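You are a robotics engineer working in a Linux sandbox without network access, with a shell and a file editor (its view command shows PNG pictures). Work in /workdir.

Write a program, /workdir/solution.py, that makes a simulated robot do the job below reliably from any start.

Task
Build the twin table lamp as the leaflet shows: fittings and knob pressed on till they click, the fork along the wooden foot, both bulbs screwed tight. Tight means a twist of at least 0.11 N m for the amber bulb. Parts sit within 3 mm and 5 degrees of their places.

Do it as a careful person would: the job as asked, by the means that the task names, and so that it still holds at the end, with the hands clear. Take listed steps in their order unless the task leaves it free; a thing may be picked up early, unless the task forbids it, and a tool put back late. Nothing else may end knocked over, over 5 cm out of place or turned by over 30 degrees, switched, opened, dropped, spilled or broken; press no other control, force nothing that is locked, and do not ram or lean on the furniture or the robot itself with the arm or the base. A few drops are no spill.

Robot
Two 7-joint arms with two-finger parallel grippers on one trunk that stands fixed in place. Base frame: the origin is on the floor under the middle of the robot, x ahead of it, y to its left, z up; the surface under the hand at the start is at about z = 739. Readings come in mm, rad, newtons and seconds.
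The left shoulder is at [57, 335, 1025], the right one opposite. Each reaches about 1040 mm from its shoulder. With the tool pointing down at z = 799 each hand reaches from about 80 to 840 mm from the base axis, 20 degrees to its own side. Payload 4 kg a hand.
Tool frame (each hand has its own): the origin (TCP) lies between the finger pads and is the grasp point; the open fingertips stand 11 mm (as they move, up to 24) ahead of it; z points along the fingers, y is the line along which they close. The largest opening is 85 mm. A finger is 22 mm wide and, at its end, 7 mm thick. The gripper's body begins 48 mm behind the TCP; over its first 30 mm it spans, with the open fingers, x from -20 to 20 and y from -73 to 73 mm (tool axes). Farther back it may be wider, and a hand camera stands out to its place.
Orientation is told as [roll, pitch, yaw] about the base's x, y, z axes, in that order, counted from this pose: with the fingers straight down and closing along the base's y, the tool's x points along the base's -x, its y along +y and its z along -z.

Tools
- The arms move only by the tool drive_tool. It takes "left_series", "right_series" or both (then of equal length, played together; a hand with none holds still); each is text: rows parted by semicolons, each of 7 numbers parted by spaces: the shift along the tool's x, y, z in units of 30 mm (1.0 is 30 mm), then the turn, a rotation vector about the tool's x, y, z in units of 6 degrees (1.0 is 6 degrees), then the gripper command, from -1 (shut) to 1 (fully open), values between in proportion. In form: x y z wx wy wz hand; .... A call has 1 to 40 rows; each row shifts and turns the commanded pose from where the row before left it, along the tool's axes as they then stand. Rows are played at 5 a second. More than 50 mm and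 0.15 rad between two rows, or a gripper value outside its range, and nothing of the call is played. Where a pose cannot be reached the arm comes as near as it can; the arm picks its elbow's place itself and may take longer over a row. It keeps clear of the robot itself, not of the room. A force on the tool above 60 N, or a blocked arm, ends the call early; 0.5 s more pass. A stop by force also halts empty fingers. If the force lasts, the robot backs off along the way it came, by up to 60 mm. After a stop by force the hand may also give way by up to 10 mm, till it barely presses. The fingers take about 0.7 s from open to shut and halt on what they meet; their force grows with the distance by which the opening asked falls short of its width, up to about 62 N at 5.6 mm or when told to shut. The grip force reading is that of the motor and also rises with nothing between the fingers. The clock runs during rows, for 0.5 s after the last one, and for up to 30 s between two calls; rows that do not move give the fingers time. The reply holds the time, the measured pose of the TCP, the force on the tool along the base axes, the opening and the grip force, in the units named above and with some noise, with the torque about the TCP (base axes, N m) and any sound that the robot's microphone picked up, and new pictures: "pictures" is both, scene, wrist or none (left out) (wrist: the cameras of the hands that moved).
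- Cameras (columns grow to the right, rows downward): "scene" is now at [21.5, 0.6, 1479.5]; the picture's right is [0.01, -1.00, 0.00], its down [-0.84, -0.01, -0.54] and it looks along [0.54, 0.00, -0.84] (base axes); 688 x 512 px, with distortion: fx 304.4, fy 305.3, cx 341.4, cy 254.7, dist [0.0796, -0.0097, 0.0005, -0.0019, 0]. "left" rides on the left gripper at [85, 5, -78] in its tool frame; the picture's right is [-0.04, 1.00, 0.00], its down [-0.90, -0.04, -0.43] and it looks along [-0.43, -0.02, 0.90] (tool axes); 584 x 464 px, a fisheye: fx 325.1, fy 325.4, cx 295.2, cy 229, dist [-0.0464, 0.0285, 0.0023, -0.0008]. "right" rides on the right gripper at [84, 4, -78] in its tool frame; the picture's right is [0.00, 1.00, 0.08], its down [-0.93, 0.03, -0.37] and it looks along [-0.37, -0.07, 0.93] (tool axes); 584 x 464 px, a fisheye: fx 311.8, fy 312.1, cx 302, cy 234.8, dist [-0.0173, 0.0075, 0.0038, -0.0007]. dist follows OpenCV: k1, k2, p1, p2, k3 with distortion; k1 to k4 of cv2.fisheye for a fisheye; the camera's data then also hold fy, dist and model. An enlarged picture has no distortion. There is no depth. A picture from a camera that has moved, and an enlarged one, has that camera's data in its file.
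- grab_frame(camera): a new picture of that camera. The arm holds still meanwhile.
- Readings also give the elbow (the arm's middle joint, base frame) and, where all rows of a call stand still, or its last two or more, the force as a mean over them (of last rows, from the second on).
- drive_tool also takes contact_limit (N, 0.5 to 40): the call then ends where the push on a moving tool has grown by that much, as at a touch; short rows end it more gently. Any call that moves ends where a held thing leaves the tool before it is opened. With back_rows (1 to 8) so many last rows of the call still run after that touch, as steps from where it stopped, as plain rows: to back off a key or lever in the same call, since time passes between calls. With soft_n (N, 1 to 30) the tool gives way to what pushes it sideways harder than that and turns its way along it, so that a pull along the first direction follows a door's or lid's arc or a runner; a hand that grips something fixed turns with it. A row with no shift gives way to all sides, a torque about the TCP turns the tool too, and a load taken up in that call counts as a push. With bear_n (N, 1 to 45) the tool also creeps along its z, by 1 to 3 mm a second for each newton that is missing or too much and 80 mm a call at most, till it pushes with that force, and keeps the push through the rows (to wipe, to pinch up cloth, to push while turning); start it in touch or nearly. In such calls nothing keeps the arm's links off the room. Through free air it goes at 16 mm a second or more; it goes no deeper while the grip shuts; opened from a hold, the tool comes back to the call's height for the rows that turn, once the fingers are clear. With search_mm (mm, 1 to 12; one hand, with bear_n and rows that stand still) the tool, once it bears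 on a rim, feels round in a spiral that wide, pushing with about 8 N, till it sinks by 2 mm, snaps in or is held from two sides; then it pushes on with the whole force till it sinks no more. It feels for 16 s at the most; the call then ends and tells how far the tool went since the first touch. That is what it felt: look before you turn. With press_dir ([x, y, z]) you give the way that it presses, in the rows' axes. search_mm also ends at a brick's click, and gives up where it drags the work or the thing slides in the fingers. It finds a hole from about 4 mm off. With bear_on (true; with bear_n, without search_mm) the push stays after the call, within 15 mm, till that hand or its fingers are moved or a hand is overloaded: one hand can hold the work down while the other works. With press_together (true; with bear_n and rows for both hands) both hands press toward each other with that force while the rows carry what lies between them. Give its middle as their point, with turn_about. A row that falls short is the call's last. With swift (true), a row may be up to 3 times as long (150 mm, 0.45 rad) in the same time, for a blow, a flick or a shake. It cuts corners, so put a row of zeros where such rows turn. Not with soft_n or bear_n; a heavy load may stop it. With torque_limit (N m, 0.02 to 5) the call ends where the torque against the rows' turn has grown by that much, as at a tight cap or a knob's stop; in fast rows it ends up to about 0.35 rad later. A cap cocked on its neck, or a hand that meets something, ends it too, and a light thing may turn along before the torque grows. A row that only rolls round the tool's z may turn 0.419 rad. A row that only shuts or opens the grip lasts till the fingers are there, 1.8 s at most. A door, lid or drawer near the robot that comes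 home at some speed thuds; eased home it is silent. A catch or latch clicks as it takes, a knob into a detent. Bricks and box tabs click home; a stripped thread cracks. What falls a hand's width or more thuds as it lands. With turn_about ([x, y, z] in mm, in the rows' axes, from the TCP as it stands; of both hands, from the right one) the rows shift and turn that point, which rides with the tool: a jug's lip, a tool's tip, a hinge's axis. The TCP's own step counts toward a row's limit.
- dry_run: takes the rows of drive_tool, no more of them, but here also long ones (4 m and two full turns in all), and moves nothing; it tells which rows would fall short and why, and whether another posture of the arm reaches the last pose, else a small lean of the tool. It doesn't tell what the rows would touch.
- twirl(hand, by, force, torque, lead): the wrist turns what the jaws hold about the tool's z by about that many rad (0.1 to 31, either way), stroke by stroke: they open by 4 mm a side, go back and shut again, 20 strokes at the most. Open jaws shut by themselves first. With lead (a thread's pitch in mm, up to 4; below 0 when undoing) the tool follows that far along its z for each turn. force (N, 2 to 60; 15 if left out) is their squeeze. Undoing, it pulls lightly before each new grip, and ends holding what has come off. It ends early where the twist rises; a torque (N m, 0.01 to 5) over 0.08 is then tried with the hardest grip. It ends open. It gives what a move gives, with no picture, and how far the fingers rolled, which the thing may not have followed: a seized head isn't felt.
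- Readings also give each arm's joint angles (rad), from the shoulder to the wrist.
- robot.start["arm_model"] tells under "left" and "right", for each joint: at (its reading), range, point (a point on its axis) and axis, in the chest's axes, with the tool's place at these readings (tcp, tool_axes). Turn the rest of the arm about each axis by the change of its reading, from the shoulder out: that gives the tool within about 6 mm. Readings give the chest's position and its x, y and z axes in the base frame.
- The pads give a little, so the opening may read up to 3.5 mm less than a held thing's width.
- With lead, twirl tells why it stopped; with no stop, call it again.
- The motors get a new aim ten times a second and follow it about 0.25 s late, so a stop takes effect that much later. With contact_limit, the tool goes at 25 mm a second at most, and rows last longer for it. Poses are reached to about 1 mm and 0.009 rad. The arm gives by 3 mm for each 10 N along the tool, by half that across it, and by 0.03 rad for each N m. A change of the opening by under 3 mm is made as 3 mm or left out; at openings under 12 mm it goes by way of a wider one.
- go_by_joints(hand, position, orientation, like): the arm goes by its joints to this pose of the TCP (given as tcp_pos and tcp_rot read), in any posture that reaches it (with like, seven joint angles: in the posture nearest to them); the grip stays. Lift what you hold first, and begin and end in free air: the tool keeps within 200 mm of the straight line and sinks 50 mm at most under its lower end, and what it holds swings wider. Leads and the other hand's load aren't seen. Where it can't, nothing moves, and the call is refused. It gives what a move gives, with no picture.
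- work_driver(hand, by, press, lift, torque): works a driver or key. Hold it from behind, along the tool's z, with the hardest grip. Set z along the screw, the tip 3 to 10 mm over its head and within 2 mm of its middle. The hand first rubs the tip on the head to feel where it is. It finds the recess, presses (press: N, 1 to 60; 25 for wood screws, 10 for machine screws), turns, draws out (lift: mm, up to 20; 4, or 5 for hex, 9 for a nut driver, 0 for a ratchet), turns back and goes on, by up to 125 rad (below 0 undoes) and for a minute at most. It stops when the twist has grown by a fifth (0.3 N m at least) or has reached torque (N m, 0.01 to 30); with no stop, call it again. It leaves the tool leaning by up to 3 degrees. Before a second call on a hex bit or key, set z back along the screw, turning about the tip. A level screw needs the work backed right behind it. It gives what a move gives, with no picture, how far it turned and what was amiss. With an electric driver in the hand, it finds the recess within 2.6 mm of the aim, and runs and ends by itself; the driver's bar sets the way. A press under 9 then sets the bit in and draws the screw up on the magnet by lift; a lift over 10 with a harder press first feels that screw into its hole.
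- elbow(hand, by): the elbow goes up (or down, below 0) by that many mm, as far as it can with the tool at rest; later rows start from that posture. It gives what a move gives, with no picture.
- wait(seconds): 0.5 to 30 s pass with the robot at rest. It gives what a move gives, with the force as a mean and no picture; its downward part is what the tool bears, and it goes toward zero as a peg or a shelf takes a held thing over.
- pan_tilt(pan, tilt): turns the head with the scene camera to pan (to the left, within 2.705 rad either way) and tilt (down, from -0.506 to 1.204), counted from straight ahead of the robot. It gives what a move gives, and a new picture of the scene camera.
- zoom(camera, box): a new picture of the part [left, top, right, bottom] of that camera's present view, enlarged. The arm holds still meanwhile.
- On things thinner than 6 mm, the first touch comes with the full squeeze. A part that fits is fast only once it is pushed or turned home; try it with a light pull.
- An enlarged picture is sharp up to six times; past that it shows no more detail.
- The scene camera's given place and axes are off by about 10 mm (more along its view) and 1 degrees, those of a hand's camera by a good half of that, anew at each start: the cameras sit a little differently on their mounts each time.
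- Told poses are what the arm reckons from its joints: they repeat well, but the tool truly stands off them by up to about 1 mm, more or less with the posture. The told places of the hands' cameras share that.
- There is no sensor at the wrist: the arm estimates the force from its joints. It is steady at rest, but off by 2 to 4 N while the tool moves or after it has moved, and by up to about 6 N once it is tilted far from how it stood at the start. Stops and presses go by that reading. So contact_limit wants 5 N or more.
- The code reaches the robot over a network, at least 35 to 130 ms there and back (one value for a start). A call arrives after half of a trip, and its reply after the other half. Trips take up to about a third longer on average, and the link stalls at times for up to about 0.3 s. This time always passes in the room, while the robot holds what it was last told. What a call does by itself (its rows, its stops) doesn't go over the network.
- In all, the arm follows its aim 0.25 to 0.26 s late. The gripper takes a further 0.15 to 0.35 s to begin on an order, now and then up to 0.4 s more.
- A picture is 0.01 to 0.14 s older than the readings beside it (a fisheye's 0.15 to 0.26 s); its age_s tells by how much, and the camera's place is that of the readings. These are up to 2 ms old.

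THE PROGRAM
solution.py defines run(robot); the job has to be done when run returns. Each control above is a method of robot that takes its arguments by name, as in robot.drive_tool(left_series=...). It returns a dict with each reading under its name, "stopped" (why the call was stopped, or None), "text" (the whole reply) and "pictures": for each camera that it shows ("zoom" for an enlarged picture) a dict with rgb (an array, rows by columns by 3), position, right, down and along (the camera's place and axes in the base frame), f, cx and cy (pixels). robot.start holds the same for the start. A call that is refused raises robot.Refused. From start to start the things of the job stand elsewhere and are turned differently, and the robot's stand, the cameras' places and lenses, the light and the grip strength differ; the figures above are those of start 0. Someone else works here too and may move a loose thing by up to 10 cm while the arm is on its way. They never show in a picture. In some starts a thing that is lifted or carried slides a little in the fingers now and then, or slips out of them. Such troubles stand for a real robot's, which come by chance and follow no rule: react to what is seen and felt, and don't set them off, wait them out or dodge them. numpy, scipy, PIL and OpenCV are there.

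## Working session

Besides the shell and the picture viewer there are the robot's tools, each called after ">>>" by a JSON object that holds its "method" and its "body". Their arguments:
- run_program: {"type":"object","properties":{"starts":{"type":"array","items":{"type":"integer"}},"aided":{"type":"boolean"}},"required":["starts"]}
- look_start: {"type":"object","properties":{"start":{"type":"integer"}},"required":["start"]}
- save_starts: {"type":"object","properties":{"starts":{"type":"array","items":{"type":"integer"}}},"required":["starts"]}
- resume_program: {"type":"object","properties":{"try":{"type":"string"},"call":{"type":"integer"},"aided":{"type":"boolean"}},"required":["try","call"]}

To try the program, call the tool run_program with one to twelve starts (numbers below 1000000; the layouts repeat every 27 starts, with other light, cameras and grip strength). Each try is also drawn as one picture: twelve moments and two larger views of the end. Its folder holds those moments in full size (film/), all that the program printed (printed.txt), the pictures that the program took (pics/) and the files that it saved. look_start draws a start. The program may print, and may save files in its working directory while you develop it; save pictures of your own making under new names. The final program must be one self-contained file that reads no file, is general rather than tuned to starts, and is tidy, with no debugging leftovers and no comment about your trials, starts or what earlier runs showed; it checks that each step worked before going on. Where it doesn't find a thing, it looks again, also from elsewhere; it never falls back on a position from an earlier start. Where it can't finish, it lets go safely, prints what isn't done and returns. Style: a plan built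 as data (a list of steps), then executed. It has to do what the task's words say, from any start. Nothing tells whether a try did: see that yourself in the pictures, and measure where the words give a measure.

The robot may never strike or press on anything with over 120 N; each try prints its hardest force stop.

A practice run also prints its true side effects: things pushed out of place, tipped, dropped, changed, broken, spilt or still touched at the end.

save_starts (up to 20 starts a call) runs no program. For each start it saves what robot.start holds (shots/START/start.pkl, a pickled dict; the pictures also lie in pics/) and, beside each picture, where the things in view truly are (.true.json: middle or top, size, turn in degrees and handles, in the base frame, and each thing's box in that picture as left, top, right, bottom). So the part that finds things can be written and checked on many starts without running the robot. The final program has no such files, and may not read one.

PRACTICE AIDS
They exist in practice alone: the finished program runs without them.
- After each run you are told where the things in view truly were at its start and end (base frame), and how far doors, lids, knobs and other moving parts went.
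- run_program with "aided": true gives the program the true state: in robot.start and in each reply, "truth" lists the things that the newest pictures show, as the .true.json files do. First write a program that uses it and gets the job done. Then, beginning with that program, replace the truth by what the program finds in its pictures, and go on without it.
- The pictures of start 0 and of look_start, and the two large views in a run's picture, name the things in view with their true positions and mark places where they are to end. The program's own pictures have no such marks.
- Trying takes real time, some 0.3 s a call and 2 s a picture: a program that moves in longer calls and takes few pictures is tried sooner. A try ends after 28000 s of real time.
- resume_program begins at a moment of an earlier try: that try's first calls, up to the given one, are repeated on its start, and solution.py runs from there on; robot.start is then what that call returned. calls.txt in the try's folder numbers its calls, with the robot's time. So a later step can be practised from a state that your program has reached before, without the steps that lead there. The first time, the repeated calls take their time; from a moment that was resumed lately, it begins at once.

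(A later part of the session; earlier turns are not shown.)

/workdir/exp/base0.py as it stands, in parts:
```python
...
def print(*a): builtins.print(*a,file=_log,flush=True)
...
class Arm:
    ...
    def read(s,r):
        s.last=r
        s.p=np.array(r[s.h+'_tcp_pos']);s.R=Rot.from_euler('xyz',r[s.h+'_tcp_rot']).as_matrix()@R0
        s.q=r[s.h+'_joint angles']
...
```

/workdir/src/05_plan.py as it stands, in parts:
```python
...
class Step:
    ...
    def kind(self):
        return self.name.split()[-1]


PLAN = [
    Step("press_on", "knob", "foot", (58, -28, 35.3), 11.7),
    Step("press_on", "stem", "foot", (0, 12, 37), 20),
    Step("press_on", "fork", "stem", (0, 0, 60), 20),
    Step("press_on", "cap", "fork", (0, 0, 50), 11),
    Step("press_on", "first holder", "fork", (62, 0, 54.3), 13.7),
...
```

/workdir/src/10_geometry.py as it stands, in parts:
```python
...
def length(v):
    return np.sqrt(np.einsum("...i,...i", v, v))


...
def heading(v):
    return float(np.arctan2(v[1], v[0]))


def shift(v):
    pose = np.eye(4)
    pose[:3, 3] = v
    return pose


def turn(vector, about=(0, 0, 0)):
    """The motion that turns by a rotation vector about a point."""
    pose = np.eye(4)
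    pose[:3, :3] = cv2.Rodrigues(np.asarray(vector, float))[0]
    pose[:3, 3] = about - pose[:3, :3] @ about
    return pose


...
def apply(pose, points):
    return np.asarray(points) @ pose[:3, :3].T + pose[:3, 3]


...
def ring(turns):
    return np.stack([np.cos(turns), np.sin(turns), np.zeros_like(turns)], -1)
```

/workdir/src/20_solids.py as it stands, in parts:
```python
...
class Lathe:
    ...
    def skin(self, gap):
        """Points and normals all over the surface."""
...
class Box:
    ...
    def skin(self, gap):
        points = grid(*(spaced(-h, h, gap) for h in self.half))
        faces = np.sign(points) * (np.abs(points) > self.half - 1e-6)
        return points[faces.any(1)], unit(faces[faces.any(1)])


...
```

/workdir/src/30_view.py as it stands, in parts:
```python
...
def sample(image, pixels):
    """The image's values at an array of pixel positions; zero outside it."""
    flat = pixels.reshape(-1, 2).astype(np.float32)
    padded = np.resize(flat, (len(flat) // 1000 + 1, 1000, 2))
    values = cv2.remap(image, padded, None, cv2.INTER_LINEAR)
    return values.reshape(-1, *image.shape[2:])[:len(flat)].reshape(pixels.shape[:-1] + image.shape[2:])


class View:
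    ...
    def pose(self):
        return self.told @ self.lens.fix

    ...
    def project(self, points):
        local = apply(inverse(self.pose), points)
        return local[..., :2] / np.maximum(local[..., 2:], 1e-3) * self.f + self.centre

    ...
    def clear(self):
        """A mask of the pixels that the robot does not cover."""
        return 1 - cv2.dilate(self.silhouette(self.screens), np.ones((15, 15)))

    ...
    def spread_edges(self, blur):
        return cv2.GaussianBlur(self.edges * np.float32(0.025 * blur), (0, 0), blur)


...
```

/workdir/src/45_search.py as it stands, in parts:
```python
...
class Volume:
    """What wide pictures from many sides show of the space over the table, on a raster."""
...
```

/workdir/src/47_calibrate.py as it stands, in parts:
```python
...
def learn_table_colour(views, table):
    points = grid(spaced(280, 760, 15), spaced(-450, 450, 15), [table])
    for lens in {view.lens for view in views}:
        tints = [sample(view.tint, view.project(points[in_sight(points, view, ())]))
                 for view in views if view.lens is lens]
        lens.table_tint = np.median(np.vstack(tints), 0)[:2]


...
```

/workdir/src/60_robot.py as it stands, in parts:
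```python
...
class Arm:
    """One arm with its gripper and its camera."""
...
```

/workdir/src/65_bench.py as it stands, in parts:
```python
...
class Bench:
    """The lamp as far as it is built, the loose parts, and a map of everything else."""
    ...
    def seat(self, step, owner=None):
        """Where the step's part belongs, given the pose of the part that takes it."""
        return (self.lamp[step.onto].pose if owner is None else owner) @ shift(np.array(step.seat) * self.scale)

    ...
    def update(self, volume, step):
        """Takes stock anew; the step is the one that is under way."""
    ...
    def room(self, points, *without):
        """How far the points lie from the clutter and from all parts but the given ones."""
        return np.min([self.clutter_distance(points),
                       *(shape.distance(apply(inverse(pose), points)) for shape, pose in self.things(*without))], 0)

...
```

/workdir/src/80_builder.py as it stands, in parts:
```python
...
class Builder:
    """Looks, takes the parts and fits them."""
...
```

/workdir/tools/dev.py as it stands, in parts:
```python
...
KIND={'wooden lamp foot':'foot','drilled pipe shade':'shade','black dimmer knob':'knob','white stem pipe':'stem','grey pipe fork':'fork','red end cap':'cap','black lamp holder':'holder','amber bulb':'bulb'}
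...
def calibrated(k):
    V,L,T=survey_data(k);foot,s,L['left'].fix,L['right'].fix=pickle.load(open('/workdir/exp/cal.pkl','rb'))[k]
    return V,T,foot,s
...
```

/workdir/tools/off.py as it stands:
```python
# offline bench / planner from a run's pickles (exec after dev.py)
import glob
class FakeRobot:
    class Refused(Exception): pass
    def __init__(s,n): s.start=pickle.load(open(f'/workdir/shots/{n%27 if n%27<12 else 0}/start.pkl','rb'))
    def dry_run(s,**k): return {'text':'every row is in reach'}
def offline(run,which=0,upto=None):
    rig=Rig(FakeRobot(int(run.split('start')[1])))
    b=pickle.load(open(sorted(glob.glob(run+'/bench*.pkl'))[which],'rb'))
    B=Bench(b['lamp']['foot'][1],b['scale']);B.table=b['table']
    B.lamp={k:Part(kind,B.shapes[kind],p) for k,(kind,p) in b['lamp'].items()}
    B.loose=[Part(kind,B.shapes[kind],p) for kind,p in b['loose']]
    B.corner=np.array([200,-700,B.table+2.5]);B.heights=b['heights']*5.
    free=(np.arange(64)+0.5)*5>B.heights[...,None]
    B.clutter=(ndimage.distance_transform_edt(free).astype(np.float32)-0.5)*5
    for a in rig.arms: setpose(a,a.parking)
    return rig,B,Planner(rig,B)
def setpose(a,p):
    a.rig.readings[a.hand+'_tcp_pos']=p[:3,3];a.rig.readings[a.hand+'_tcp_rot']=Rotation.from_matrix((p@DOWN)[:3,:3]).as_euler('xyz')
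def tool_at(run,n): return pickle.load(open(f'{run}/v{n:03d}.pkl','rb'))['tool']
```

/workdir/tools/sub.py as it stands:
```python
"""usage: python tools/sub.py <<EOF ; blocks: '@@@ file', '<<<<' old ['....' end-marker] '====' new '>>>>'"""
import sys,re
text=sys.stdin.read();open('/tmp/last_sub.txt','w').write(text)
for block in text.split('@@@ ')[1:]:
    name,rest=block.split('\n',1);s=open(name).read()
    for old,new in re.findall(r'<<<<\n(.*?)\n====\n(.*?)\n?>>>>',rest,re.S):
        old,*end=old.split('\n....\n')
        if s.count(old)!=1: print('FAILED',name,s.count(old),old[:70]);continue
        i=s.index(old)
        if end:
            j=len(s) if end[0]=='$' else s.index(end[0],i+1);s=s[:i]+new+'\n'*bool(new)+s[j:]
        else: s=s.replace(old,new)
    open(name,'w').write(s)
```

```bash
cd /workdir && python tools/sub.py <<'EOF'
@@@ src/40_fit.py
<<<<
            middle = points.mean(0)
....
            count += len(points)
====
            for some in np.array_split(np.arange(len(points)), len(points) // 100 + 1):
                edges = sample(view.spread_edges(blur), view.project(points[some] + shifts[:, None]))
                total += np.minimum(edges[..., 0] * (b * b - a * a)[some] - edges[..., 1] * (2 * a * b)[some], 1).sum(1)
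>>>>
EOF
cat > exp/sim.py <<'EOF'
# offline planning simulator: perfect execution and sight
exec(open('/workdir/tools/dev.py').read());exec(open('/workdir/tools/off.py').read())
def drive(s,poses,**o):
    setpose(s,poses[-1])
    if o.get('bear_n',0)>30: s.rig.clicked=True
    s.rig.readings[s.hand+'_finger_gap']=s.asked_gap or getattr(s,'w',0)
    return {'stopped':'touch' if 'contact_limit' in o and s.asked_gap==0 and not s.hold else None}
Arm.drive=drive;Arm.untwist=Arm.unwind=lambda s:None
Arm.twirl=lambda s,by,t:(13.3,t<.1 or any(a.hold for a in s.rig.arms))
Builder.sight=lambda s,a,p:None;Builder.sight_load=lambda s,a:0;Builder.sight_seat=lambda s,a,st,v:s.bench.seat(st);Builder.check_seat=lambda *a:0
Arm.look=lambda *a:None;Bench.follow_lamp=lambda *a:True
OUT=[];_take=Builder.take
def take(s,way):
    way.arm.w=way.hold.width;f=sys._getframe(1).f_code.co_name
    OUT.append({'slide_lamp':'SLIDE','take_up':'','screw_in':'st'}.get(f,f)+f'{way.cost:.0f}');_take(s,way)
Builder.take=take
def perturb(B,rng):
    for p in [B.lamp['foot']]+B.loose:
        for _ in range(20):
            q=shift(rng.uniform(0,50 if p.kind=='foot' else 100)*ring(np.array(rng.uniform(0,7))))@turn(Z*rng.uniform(0,7),p.middle)@p.pose
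            pts=apply(q,p.shape.skin(5)[0])
            if p.kind!='fork' and B.room(pts,p).min()>12 and pts[:,0].mean()<815 and pts[:,0].min()>270: p.pose=q;break
for arg in sys.argv[1:]:
    k,seed=map(int,arg.split(':'));t0=time.time()
    rig,B,P=offline(f'runs/013_start{k}');b=Builder.__new__(Builder);b.rig,b.bench,b.planner=rig,B,P;OUT.clear()
    if seed: perturb(B,np.random.default_rng(seed*100+k))
    f=B.lamp['foot'];OUT.append(str([*f.middle[:2].round().astype(int).tolist(),round(np.degrees(heading(f.pose[:3,0])))]))
    for st in PLAN:
        rig.clicked=False;b.rolled=0;OUT.append('|'+st.kind[:2])
        try: getattr(b,st.action)(st)
        except Trouble as t: OUT.append(f'TROUBLE {t} '+str([p.middle.round()[:2] for p in B.loose if p.kind==st.kind]));break
    print(arg,*OUT,f'{time.time()-t0:.0f}s',flush=True)
EOF
cat > exp/mkbench.py <<'EOF'
exec(open('/workdir/tools/dev.py').read())
for k in map(int,sys.argv[1:]):
    t0=time.time();V,T,foot,s=calibrated(k);learn_table_colour(V,foot[2,3])
    self=Bench(foot,s);self.update(Volume(V,self.table),PLAN[0])
    pickle.dump(dict(scale=self.scale,table=self.table,heights=(self.clutter<0).sum(2).astype(np.uint8),lamp={k:(p.kind,p.pose) for k,p in self.lamp.items()},loose=[(p.kind,p.pose) for p in self.loose]),open(f'runs/013_start{k}/bench000.pkl','wb'))
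    import resource
    print(k,len(self.loose),round(max(min(length(p.middle-t['centre']) for t in T if KIND.get(t['name'])==p.kind) for p in self.loose),1),round(time.time()-t0),resource.getrusage(0).ru_maxrss//1000,flush=True)
EOF
export OMP_NUM_THREADS=1; python exp/mkbench.py 0 1 2 3 31 5 & python exp/mkbench.py 6 7 8 9 10 11; wait
```

```text
6 10 2.1 26 590
0 10 2.9 28 521
7 10 2.9 29 590
1 10 3.0 31 606
8 10 1.2 31 609
2 10 1.7 35 609
9 10 2.5 30 645
3 10 3.6 34 651
10 10 2.6 31 689
31 10 1.4 30 678
11 10 1.6 28 721
5 10 1.7 29 732
```

```bash
cd /workdir; export OMP_NUM_THREADS=1; timeout 560 python exp/sim.py 0:0 1:0 2:0 3:0 31:0 5:0 & timeout 560 python exp/sim.py 6:0 7:0 8:0 9:0 10:0 11:0; wait
```

```text
0:0 [355, 72, 49] |kn 2 |st 0 |fo 4 |ca 1 |ho 1 |ho 2 |bu 4 st12 |bu 12 st12 |sh 0 |sh 0 |fo 36s
6:0 [599, 17, -91] |kn 2 |st 0 |fo 5 |ca 1 |ho 0 |ho 2 |bu 4 st13 |bu 13 TROUBLE no hand can steady the second holder [] 39s
1:0 [523, -19, 10] |kn 1 |st 0 |fo 4 |ca 3 |ho 0 |ho 0 |bu 4 st13 |bu 10 st12 |sh 1 |sh 2 |fo 38s
7:0 [425, 59, -87] |kn 1 |st 0 |fo 3 |ca 1 |ho 0 |ho 1 |bu 4 st12 |bu 5 st12 |sh 0 |sh 0 |fo 43s
2:0 [598, 6, -87] |kn 1 |st 0 |fo 5 |ca 1 |ho 0 |ho 0 |bu 2 4 TROUBLE no hand can steady the first holder [array([680.,  63.])] 35s
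8:0 [577, 51, -90] |kn 1 |st 0 |fo 4 |ca 3 |ho 0 |ho 2 |bu 4 5 st13 |bu 10 TROUBLE no hand can steady the second holder [] 43s
3:0 [586, 85, -80] |kn 1 |st 0 |fo 4 |ca 1 |ho 1 |ho 0 |bu 4 st12 |bu 3 5 TROUBLE no hand can steady the second holder [] 42s
9:0 [565, 56, -175] |kn 2 |st 0 |fo 6 |ca 1 |ho 0 |ho 1 |bu 7 st13 |bu TROUBLE the lamp stands badly and cannot be moved [array([ 705., -233.])] 33s
31:0 [489, -75, -179] |kn 1 |st 0 |fo 4 |ca 1 |ho 0 |ho 2 |bu 4 st12 |bu 6 st13 |sh 0 |sh 2 |fo 35s
10:0 [552, 29, -36] |kn 2 |st 0 |fo 4 |ca 1 |ho 1 |ho 2 |bu 4 st13 |bu 8 st12 |sh 1 |sh 0 |fo 47s
5:0 [531, 33, 84] |kn 1 |st 0 |fo 4 |ca 1 |ho 1 |ho 2 |bu 5 st12 |bu 10 st12 |sh 0 |sh 1 |fo 40s
11:0 [420, -76, 145] |kn 1 |st 0 |fo 3 |ca 1 |ho 0 |ho 0 |bu 4 st12 |bu 4 st11 |sh 0 |sh 0 |fo 47s/workdir/src/60_robot.py:145: UserWarning: Gimbal lock detected. Setting third angle to zero since it is not possible to uniquely determine all angles.
  stopped = self.drive(list(chunk))["stopped"]
/workdir/src/60_robot.py:152: UserWarning: Gimbal lock detected. Setting third angle to zero since it is not possible to uniquely determine all angles.
  return bool(self.drive(self.line(self.pose, pose, 3, 0.03, True)[:40], contact_limit=limit)["stopped"])
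/workdir/src/60_robot.py:186: UserWarning: Gimbal lock detected. Setting third angle to zero since it is not possible to uniquely determine all angles.
  self.drive([self.pose] * 3)
/workdir/src/60_robot.py:145: UserWarning: Gimbal lock detected. Setting third angle to zero since it is not possible to uniquely determine all angles.
  stopped = self.drive(list(chunk))["stopped"]
/workdir/src/60_robot.py:152: UserWarning: Gimbal lock detected. Setting third angle to zero since it is not possible to uniquely determine all angles.
  return bool(self.drive(self.line(self.pose, pose, 3, 0.03, True)[:40], contact_limit=limit)["stopped"])
/workdir/src/60_robot.py:186: UserWarning: Gimbal lock detected. Setting third angle to zero since it is not possible to uniquely determine all angles.
  self.drive([self.pose] * 3)
```

```bash
cd /workdir && ls && wc -l src/*.py && cat src/00_head.py src/05_plan.py src/10_geometry.py
```

```text
exp
pics
runs
shots
solution.py
src
start0
tools
   17 src/00_head.py
   30 src/05_plan.py
   88 src/10_geometry.py
  195 src/20_solids.py
   58 src/25_parts.py
  128 src/30_view.py
  125 src/40_fit.py
  102 src/45_search.py
   67 src/47_calibrate.py
   50 src/50_hand.py
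  218 src/60_robot.py
  175 src/65_bench.py
  198 src/70_planner.py
  458 src/80_builder.py
 1909 total
"""Builds the twin table lamp: knob, stem, fork, cap, two holders, two bulbs, two shades.

Lengths are in mm, angles in rad, forces in N. Poses are 4 x 4 matrices in the base frame.
"""
import copy
import itertools
import re
from dataclasses import dataclass
from functools import cached_property, lru_cache

import cv2
import numpy as np
from scipy import ndimage
from scipy.optimize import least_squares
from scipy.spatial import ConvexHull
from scipy.spatial.transform import Rotation

# ---------------------------------------------------------------- the plan

@dataclass(frozen=True)
class Step:
    action: str         # the method of Builder that does the step
    name: str           # the part's name in the lamp; its last word is the part's kind
    onto: str = ""      # the part that takes it
    seat: tuple = ()    # where its bottom ends, in that part's frame
    depth: float = 0.0  # how far it goes down from the mouth of its seat

    @property
    def kind(self):
        return self.name.split()[-1]


PLAN = [
    Step("press_on", "knob", "foot", (58, -28, 35.3), 11.7),
    Step("press_on", "stem", "foot", (0, 12, 37), 20),
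    Step("press_on", "fork", "stem", (0, 0, 60), 20),
    Step("press_on", "cap", "fork", (0, 0, 50), 11),
    Step("press_on", "first holder", "fork", (62, 0, 54.3), 13.7),
    Step("press_on", "second holder", "fork", (-62, 0, 54.3), 13.7),
    Step("screw_in", "first bulb", "first holder", (0, 0, 32), 16),
    Step("screw_in", "second bulb", "second holder", (0, 0, 32), 16),
    Step("set_on", "first shade", "first holder", (0, 0, 17), 73),
    Step("set_on", "second shade", "second holder", (0, 0, 17), 73),
    Step("straighten", "fork"),
]


# ---------------------------------------------------------------- geometry

X, Y, Z = np.eye(3)
ROUND = np.radians(np.arange(0, 360, 15))


def length(v):
    return np.sqrt(np.einsum("...i,...i", v, v))


def unit(v):
    return v / np.maximum(length(v), 1e-9)[..., None]


def angle(a, b):
    return float(np.arccos(np.clip(unit(a) @ unit(b), -1, 1)))


def wrap(a, period=2 * np.pi):
    return (a + period / 2) % period - period / 2


def heading(v):
    return float(np.arctan2(v[1], v[0]))


def shift(v):
    pose = np.eye(4)
    pose[:3, 3] = v
    return pose


def turn(vector, about=(0, 0, 0)):
    """The motion that turns by a rotation vector about a point."""
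    pose = np.eye(4)
    pose[:3, :3] = cv2.Rodrigues(np.asarray(vector, float))[0]
    pose[:3, 3] = about - pose[:3, :3] @ about
    return pose


def swing(a, b):
    """The rotation vector of the shortest turn that takes direction a to direction b."""
    axis = np.cross(a, b)
    if length(axis) < 1e-9:
        axis = np.cross(a, X if abs(a[0]) < 0.9 else Y)
    return unit(axis) * angle(a, b)


def rotation_vector(pose):
    return Rotation.from_matrix(pose[:3, :3]).as_rotvec()


def frame(x, y, z, origin):
    pose = np.eye(4)
    pose[:3] = np.column_stack([x, y, z, origin])
    return pose


def inverse(pose):
    back = np.eye(4)
    back[:3, :3] = pose[:3, :3].T
    back[:3, 3] = -pose[:3, 3] @ pose[:3, :3]
    return back


def apply(pose, points):
    return np.asarray(points) @ pose[:3, :3].T + pose[:3, 3]


def grid(*axes):
    return np.stack(np.meshgrid(*axes, indexing="ij"), -1).reshape(-1, len(axes))


def spaced(low, high, gap):
    """Evenly spread values from low to high, ends included, at most gap apart."""
    return np.linspace(low, high, int(np.ceil(abs(high - low) / gap)) + 1)


def between(span, gap):
    """Fractions that mark the middles of the pieces of a span, each at most gap long."""
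    count = max(1, int(np.ceil(span / gap)))
    return (np.arange(count) + 0.5) / count


def ring(turns):
    return np.stack([np.cos(turns), np.sin(turns), np.zeros_like(turns)], -1)
```

```bash
cd /workdir && cat src/60_robot.py src/65_bench.py
```

```text
# ---------------------------------------------------------------- the robot

DOWN = np.diag([-1.0, 1.0, -1.0, 1.0])


class Trouble(Exception):
    """A step did not go as it should."""


def tool_pose(position, yaw, lean=(0, 0)):
    return shift(position) @ turn([lean[0], lean[1], 0]) @ turn(Z * yaw) @ DOWN


def zoom_box(picture, rays):
    """The box, in a camera's plain picture, that holds the rays (given in the camera's axes)."""
    matrix = np.array([[picture["f"], 0, picture["cx"]], [0, picture.get("fy", picture["f"]), picture["cy"]], [0, 0, 1]])
    project = cv2.fisheye.projectPoints if picture.get("model") == "fisheye" else cv2.projectPoints
    bending = np.array(picture.get("dist", np.zeros(4)), float)
    pixels = project(np.array(rays, float)[:, None], np.zeros(3), np.zeros(3), matrix, bending)[0][:, 0]
    size = np.array(picture["rgb"].shape[1::-1])
    low = np.clip(pixels.min(0), 0, size - 40)
    return [round(float(v)) for v in (*low, *np.clip(pixels.max(0), low + 40, size))]


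def cone(direction, spread):
    """Four rays that stand off a direction (in a camera's axes) by an angle."""
    direction = unit(direction)
    return [direction + sign * np.tan(spread) * unit(np.cross(direction, axis)) for axis in (X, Y) for sign in (-1, 1)]


class Arm:
    """One arm with its gripper and its camera."""

    def __init__(self, rig, hand):
        self.rig, self.hand, self.side = rig, hand, 1 if hand == "left" else -1
        start = rig.robot.start
        model = start["arm_model"][hand]
        shoulder, elbow, wrist = np.array(model["point"])[[1, 3, 5]]
        self.shoulder = np.array(start["chest position"]) + shoulder @ np.array(start["chest axes"])
        self.upper, self.fore, self.last = length(elbow - shoulder), length(wrist - elbow), length(model["tcp"] - wrist)
        self.lens, self.plain = Lens(), start["pictures"][hand]
        self.told_mount = inverse(self.pose) @ told_pose(self.plain)
        self.reach = self.upper + self.fore - 8
        self.parking = tool_pose([470, self.side * 560, 1020], self.side * np.pi)
        self.asked_gap, self.hold = WIDEST, None

    def reading(self, name):
        return np.array(self.rig.readings[f"{self.hand}_{name}"], float)

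    @property
    def pose(self):
        axes = Rotation.from_euler("xyz", self.reading("tcp_rot")).as_matrix()
        return frame(*axes.T, self.reading("tcp_pos")) @ DOWN

    @property
    def position(self):
        return self.reading("tcp_pos")

    @property
    def gap(self):
        return float(self.reading("finger_gap"))

    @property
    def mount(self):
        """The camera's true pose in the tool frame."""
        return self.told_mount @ self.lens.fix

    def wrist(self, pose):
        return pose[:3, 3] - self.last * pose[:3, 2]

    def easy_yaw(self, pose):
        """The yaw at which the last joint is in the middle of its range."""
        return heading(self.wrist(pose) - self.shoulder) + self.side * np.pi

    def coordinates(self, pose):
        """Position, yaw and lean of a pose, with the yaw on the branch that the last joint can take."""
        lean, middle = swing(-Z, pose[:3, 2]), self.easy_yaw(pose)
        return np.array([*pose[:3, 3], middle + wrap(heading(-(turn(-lean) @ pose)[:3, 0]) - middle), *lean[:2]])

    def reaches(self, pose):
        """Whether the wrist is in reach and clear of the trunk and the other arm."""
        wrist = self.wrist(pose)
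        return 290 < length(wrist - self.shoulder) < self.reach and wrist[0] > 220 and self.side * wrist[1] > -230

    def strain(self, pose):
        """How awkward a pose is: 0 if it is easy, infinite if the joints cannot take it."""
        if not self.reaches(pose):
            return np.inf
        span = self.wrist(pose) - self.shoulder
        far, out = length(span), unit(span)
        along = (self.upper ** 2 - self.fore ** 2 + far ** 2) / (2 * far)
        elbow = out * along + unit(Z - out * out[2]) * np.sqrt(self.upper ** 2 - along ** 2)
        forearm = unit(span - elbow)
        inward = np.cross(forearm, pose[:3, 2]) @ unit(np.cross(Z, out))
        roll = abs(self.coordinates(pose)[3] - self.easy_yaw(pose))
        if roll > 2.6 or angle(forearm, pose[:3, 2]) > 1.95 or elbow[:2] @ unit(span[:2]) < 25:
            return np.inf
        return max(0, far - self.reach + 50) / 25 + max(0, roll - 1.8) + 0.1 * roll + 4 * max(0, 0.4 - inward)

    def raised(self, pose, height):
        """The pose at another height, drawn toward the shoulder as far as the arm's length demands."""
        pose = shift(Z * (height - pose[2, 3])) @ pose
        span = self.wrist(pose) - self.shoulder
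        excess = length(span[:2]) - np.sqrt(max((self.reach - 12) ** 2 - span[2] ** 2, 0))
        return shift(-unit(span * [1, 1, 0]) * max(excess, 0)) @ pose

    def line(self, start, end, step, swivel, eased=False):
        """Poses from start (left out) to end, at most step and swivel apart."""
        a, b = self.coordinates(start), self.coordinates(end)
        if length(rotation_vector(inverse(start) @ end)) < 0.1:
            b[3] = a[3] + wrap(b[3] - a[3])
        span = max(length((b - a)[:3]) / step, (abs(b - a)[3] + length((b - a)[4:])) / swivel, 1e-3)
        count = int(np.ceil(span)) + (2 if eased and span > 0.3 else 0)
        pace = np.minimum(np.minimum(np.arange(1, count + 1), np.arange(count, 0, -1)), 3 if eased else 1)
        return [tool_pose(c[:3], c[3], c[4:]) for c in a + np.outer(np.cumsum(pace) / pace.sum(), b - a)]

    def path(self, waypoints, step, swivel, eased=False):
        return [pose for a, b in zip(waypoints, waypoints[1:]) for pose in self.line(a, b, step, swivel, eased)]

    def series(self, poses):
        """The rows that take the tool from where it is through the poses."""
        steps = [inverse(a) @ b for a, b in zip([self.pose, *poses], poses)]
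        grip = np.clip(2 * self.asked_gap / WIDEST - 1, -1, 1)
        rows = [[*step[:3, 3] / 30, *np.degrees(rotation_vector(step)) / 6, grip] for step in steps]
        return {f"{self.hand}_series": "; ".join(" ".join(f"{v:.5f}" for v in row) for row in rows)}

    def can_follow(self, waypoints):
        try:
            reply = self.rig.call("dry_run", **self.series(self.path([self.pose, *waypoints], 300, 0.7)))
        except Trouble:
            return False
        return "fall short" not in reply["text"]

    def drive(self, poses, **options):
        reply = self.rig.call("drive_tool", **self.series(poses), **options)
        if self.hold and ("left the tool" in (reply["stopped"] or "") or self.gap < self.hold.width / 2):
            kind, self.hold = self.hold.part.kind, None
            raise Trouble(f"the {kind} slipped out of the fingers")
        return reply

    def go(self, *waypoints, step=40):
        """Moves through free air, in straight lines through the waypoints."""
        poses = self.path([self.pose, *waypoints], step, 0.125, True) + [waypoints[-1]]
        for chunk in np.array_split(np.array(poses), (len(poses) + 39) // 40):
            stopped = self.drive(list(chunk))["stopped"]
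            off = inverse(self.pose) @ chunk[-1]
            if stopped or length(off[:3, 3]) > 9 or length(rotation_vector(off)) > 0.024:
                raise Trouble(f"the {self.hand} arm stopped short: {stopped or 'out of reach'}")

    def feel(self, pose, limit=8):
        """Moves slowly to the pose; tells whether a touch ended the move."""
        return bool(self.drive(self.line(self.pose, pose, 3, 0.03, True)[:40], contact_limit=limit)["stopped"])

    def bear(self, force, **options):
        """Pushes straight down."""
        self.drive([self.pose] * 6, bear_n=force, press_dir=(-self.pose[2, :3]).tolist(), **options)

    def settle(self, pose):
        """Takes out what a move has left over."""
        for _ in range(2):
            off = pose[:3, 3] - self.position
            if length(off) > 1.0:
                self.go(shift(off - 0.3 * unit(off)) @ self.pose)

    def unwind(self):
        """Rolls the last joint away from the end of its range."""
        joint = self.reading("joint angles")[6]
        by = self.side * (np.clip(joint, -1.8, 1.8) - joint)
        if abs(by) > 0.05:
            self.drive([self.pose @ turn(Z * roll) for roll in spaced(0, by, 0.14)[1:]])

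    def untwist(self):
        """Goes back to the elbow-up posture if the shoulder or the wrist has flipped over."""
        joints = self.reading("joint angles")
        if max(abs(joints[[0, 2, 4]])) > 1.5 or min(joints[[1, 5]]) < 0:
            self.rig.call("go_by_joints", hand=self.hand, position=self.position.tolist(),
                          orientation=self.reading("tcp_rot").tolist(), like=[-0.5 * self.side, 0.4, 0, 1.4, 0, 1.3, 0])

    def twirl(self, by, torque):
        """Screws in what lies between the fingers; returns how far they rolled and whether the torque was reached."""
        reply = self.rig.call("twirl", hand=self.hand, by=by, force=10, torque=torque, lead=2.8)
        return reply["fingers rolled"], "twist" in (reply["stopped"] or "")

    def open_to(self, gap):
        self.asked_gap, self.hold = min(gap, WIDEST), None
        self.drive([self.pose] * 3)

    def look(self, point, radius):
        """An enlarged picture of a ball about the point."""
        direction = apply(inverse(self.pose @ self.mount), point)
        return self.picture(cone(direction, np.arctan(radius / length(direction))))

    def look_wide(self):
        return self.picture(cone(Z - 0.05 * Y, 0.72))

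    def picture(self, rays):
        reply = self.rig.call("zoom", camera=self.hand, box=zoom_box(self.plain, rays))
        return View(reply["pictures"]["zoom"], self.lens, [(finger_shape(round(self.gap)), self.pose)])


class Rig:
    """The robot, with its newest readings and whether it has heard a part click home."""

    def __init__(self, robot):
        self.robot, self.readings = robot, dict(robot.start)
        self.clicked = False
        self.arms = [Arm(self, "left"), Arm(self, "right")]

    def call(self, name, **arguments):
        try:
            reply = getattr(self.robot, name)(**arguments)
        except self.robot.Refused as refusal:
            raise Trouble(f"{name} was refused: {refusal}") from refusal
        self.readings.update(reply)
        self.clicked |= bool(re.search(r"heard:.*snap", reply["text"]))
        return reply


# ---------------------------------------------------------------- what is known of the table

HANDY = np.array([440, 0])  # where both arms reach best


@dataclass(eq=False)
class Part:
    kind: str
    shape: Shape
    pose: np.ndarray

    @property
    def middle(self):
        return apply(self.pose, self.shape.middle)

    @property
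    def tilt(self):
        return np.degrees(angle(self.pose[:3, 2], Z))

    @property
    def has_heading(self):
        """Whether a turn about the vertical changes its looks."""
        return self.kind in ("foot", "fork") or 5 < self.tilt < 175

    def locate(self, views, screens, span=6.0, rise=0.3):
        """Its pose by new pictures, near the known one, and the merit of that."""
        guesses = swivelled(self.shape, self.pose, Z, (0, -0.1, 0.1) if self.has_heading else (0,))
        return locate(self.shape, guesses, views, freedom(4, 4, rise, 0, 0, 0.2 * self.has_heading), screens, span)


class Bench:
    """The lamp as far as it is built, the loose parts, and a map of everything else."""

    def __init__(self, foot, scale):
        self.table, self.scale = foot[2, 3], scale
        self.shapes = {kind: shape.scaled(scale) for kind, shape in SHAPES.items()}
        self.lamp = {"foot": Part("foot", self.shapes["foot"], foot)}
        self.loose = []
        self.clutter = self.corner = None

    def things(self, *without):
        return [(part.shape, part.pose) for part in [*self.lamp.values(), *self.loose] if part not in without]

    def seat(self, step, owner=None):
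        """Where the step's part belongs, given the pose of the part that takes it."""
        return (self.lamp[step.onto].pose if owner is None else owner) @ shift(np.array(step.seat) * self.scale)

    def in_seat(self, step, seat, views):
        """The pose of a part that stands in the seat, home or not, and the merit of that."""
        guesses = [shift(Z * rise) @ seat for rise in spaced(0, min(step.depth, 20), 4)]
        moves = freedom(1, 1, 3, 0.05, 0.05, 0.1 * (step.kind == "fork"))
        return locate(self.shapes[step.kind], guesses, views, moves, self.things(self.lamp.get(step.name)), 3)

    @property
    def crown(self):
        """The fork and all that it carries."""
        return [part for name, part in self.lamp.items() if name not in ("foot", "knob", "stem")]

    def follow(self, parts, pivots, views, screens=()):
        """Finds how a group of parts has turned about one of the pivots; returns the merit."""
        anchor = parts[0].pose
        group = joined((part.shape, inverse(anchor) @ part.pose) for part in parts)
        guesses = [turn(Z * by, pivot.middle) @ anchor for pivot in pivots for by in spaced(-0.6, 0.6, 0.06)]
        pose, merit = locate(group, guesses, views, freedom(3, 3, 0, 0, 0, 0.1), screens, span=9)
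        if merit > CREDIBLE:
            self.move(parts, pose @ inverse(anchor))
        return merit

    def follow_lamp(self, views):
        """Finds how fork and foot have turned about the stem or a holder; tells whether both were found."""
        crown, stem = self.crown, self.lamp["stem"]
        base = [part for part in self.lamp.values() if part not in crown]
        merit = self.follow(crown, [stem, *(part for part in crown if part.kind == "holder")], views)
        self.move(base, shift((self.lamp["fork"].pose - stem.pose)[:3, 3] * [1, 1, 0]))
        return min(merit, self.follow(base, [stem], views, self.things(*base))) > CREDIBLE

    def find_lamp(self, volume):
        """Looks for the lamp where it was, and else all over the table."""
        foot = self.lamp["foot"]

        def fit(guess):
            motion, moved = guess @ inverse(foot.pose), Part("foot", foot.shape, guess)
            screens = [(shape, motion @ at) for shape, at in self.things(foot, *self.loose)]
            return moved.locate(volume.views_of(moved.middle + 20 * Z), screens, rise=0)

        pose, merit = fit(foot.pose)
        found = volume.find("foot", foot.shape, [])[0] if merit < 0.5 else None
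        if found is not None:
            guesses = swivelled(foot.shape, shift(Z * (self.table - found[2, 3])) @ found, Z, (0, np.pi))
            pose, merit = best_of([(pose, merit), *map(fit, guesses)])
        if merit < CREDIBLE:
            raise Trouble("the foot is not to be seen")
        self.move(self.lamp.values(), pose @ inverse(foot.pose))
        if self.crown:
            self.follow(self.crown, [self.lamp["stem"]], volume.views_of(self.lamp["fork"].middle))

    @staticmethod
    def move(parts, motion):
        for part in parts:
            part.pose = motion @ part.pose

    def update(self, volume, step):
        """Takes stock anew; the step is the one that is under way."""
        self.find_lamp(volume)
        if step.onto:
            seat = self.seat(step)
            pose, merit = self.in_seat(step, seat, volume.views_of(apply(seat, self.shapes[step.kind].middle)))
            self.lamp.pop(step.name, None)
            if merit > CREDIBLE:
                self.lamp[step.name] = Part(step.kind, self.shapes[step.kind], pose)
        self.find_loose(volume)
        self.map_clutter(volume)

    def find_loose(self, volume):
        self.loose = []
        wanted = [step.kind for step in PLAN if step.onto and step.name not in self.lamp]
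        for kind in sorted(wanted, key=list(REST_TILTS).index):
            shape = self.shapes[kind]
            pose, merit = volume.find(kind, shape, self.things())
            if merit > CREDIBLE:
                above = shape.lowest(pose) - self.table
                self.loose.append(Part(kind, shape, shift(-Z * above * (above < 5)) @ pose))

    def map_clutter(self, volume):
        """Maps how far each place is from whatever is no part of the lamp."""
        heights, self.corner = volume.heights(), volume.corner
        for part in [*self.lamp.values(), *self.loose]:
            cells = np.round((apply(part.pose, part.shape.skin(3)[0]) - self.corner)[:, 1::-1] / Volume.CELL)
            outside = cv2.fillConvexPoly(np.ones(heights.shape, np.uint8), cv2.convexHull(cells.astype(np.int32)), 0)
            ground = max(part.shape.lowest(part.pose) - self.table - 2, 0)
            margin = 45 if ground > 5 and part in self.loose and part.kind != "fork" else 8
            under = ndimage.distance_transform_edt(outside) * Volume.CELL < margin
            heights[under] = np.minimum(heights[under], ground)
        free = (np.arange(64) + 0.5) * Volume.CELL > np.minimum(heights, 285)[..., None]
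        self.clutter = (ndimage.distance_transform_edt(free).astype(np.float32) - 0.5) * Volume.CELL

    def clutter_distance(self, points):
        return ndimage.map_coordinates(self.clutter, ((points - self.corner) / Volume.CELL).T, order=1, mode="nearest")

    def room(self, points, *without):
        """How far the points lie from the clutter and from all parts but the given ones."""
        return np.min([self.clutter_distance(points),
                       *(shape.distance(apply(inverse(pose), points)) for shape, pose in self.things(*without))], 0)

    def better_stand(self, crowded):
        """A short, free slide that takes the lamp away from the crowded parts and toward the robot, or None."""
        points = np.vstack([apply(part.pose, part.shape.skin(7)[0]) for part in self.lamp.values()])
        options = [(None, -np.inf)]
        for slide in 45 * ring(ROUND):
            now, *later = (self.room(points + share * slide, *self.lamp.values()).min() for share in (0, 0.3, 0.6, 1))
            if min(later) > min(now - 1, 10):
                gaps = [length((points + slide - part.middle)[:, :2]).min() for part in crowded]
                far = length((self.lamp["foot"].middle + slide)[:2] - HANDY)
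                options.append((slide, min(gaps, default=0) - far / 3))
        return best_of(options)[0]

    def free_spots(self, part):
        """Roomy places on the table within easy reach of both arms, best first."""
        spots = grid(spaced(320, 620, 15), spaced(-300, 300, 15), [self.table + 10])
        room = self.room(spots, part)
        worth = np.minimum(room - part.shape.radius, 80) - length(spots[:, :2] - HANDY) / 8
        worth[room < part.shape.radius + 10] = -np.inf
        for _ in range(3):
            if np.isfinite(worth.max()):
                best = spots[worth.argmax()]
                worth[length(spots - best) < 120] = -np.inf
                yield best

    def resting_poses(self, part, tilt):
        """Poses in which the part could be put down at that tilt."""
        poses = [shift(spot) @ turn(Z * yaw) @ turn(X * np.radians(way)) @ shift(-part.shape.middle)
                 for spot in self.free_spots(part) for yaw in ROUND[::2] for way in {tilt, -tilt}]
        return [shift(Z * (self.table - part.shape.lowest(pose))) @ pose for pose in poses]
```

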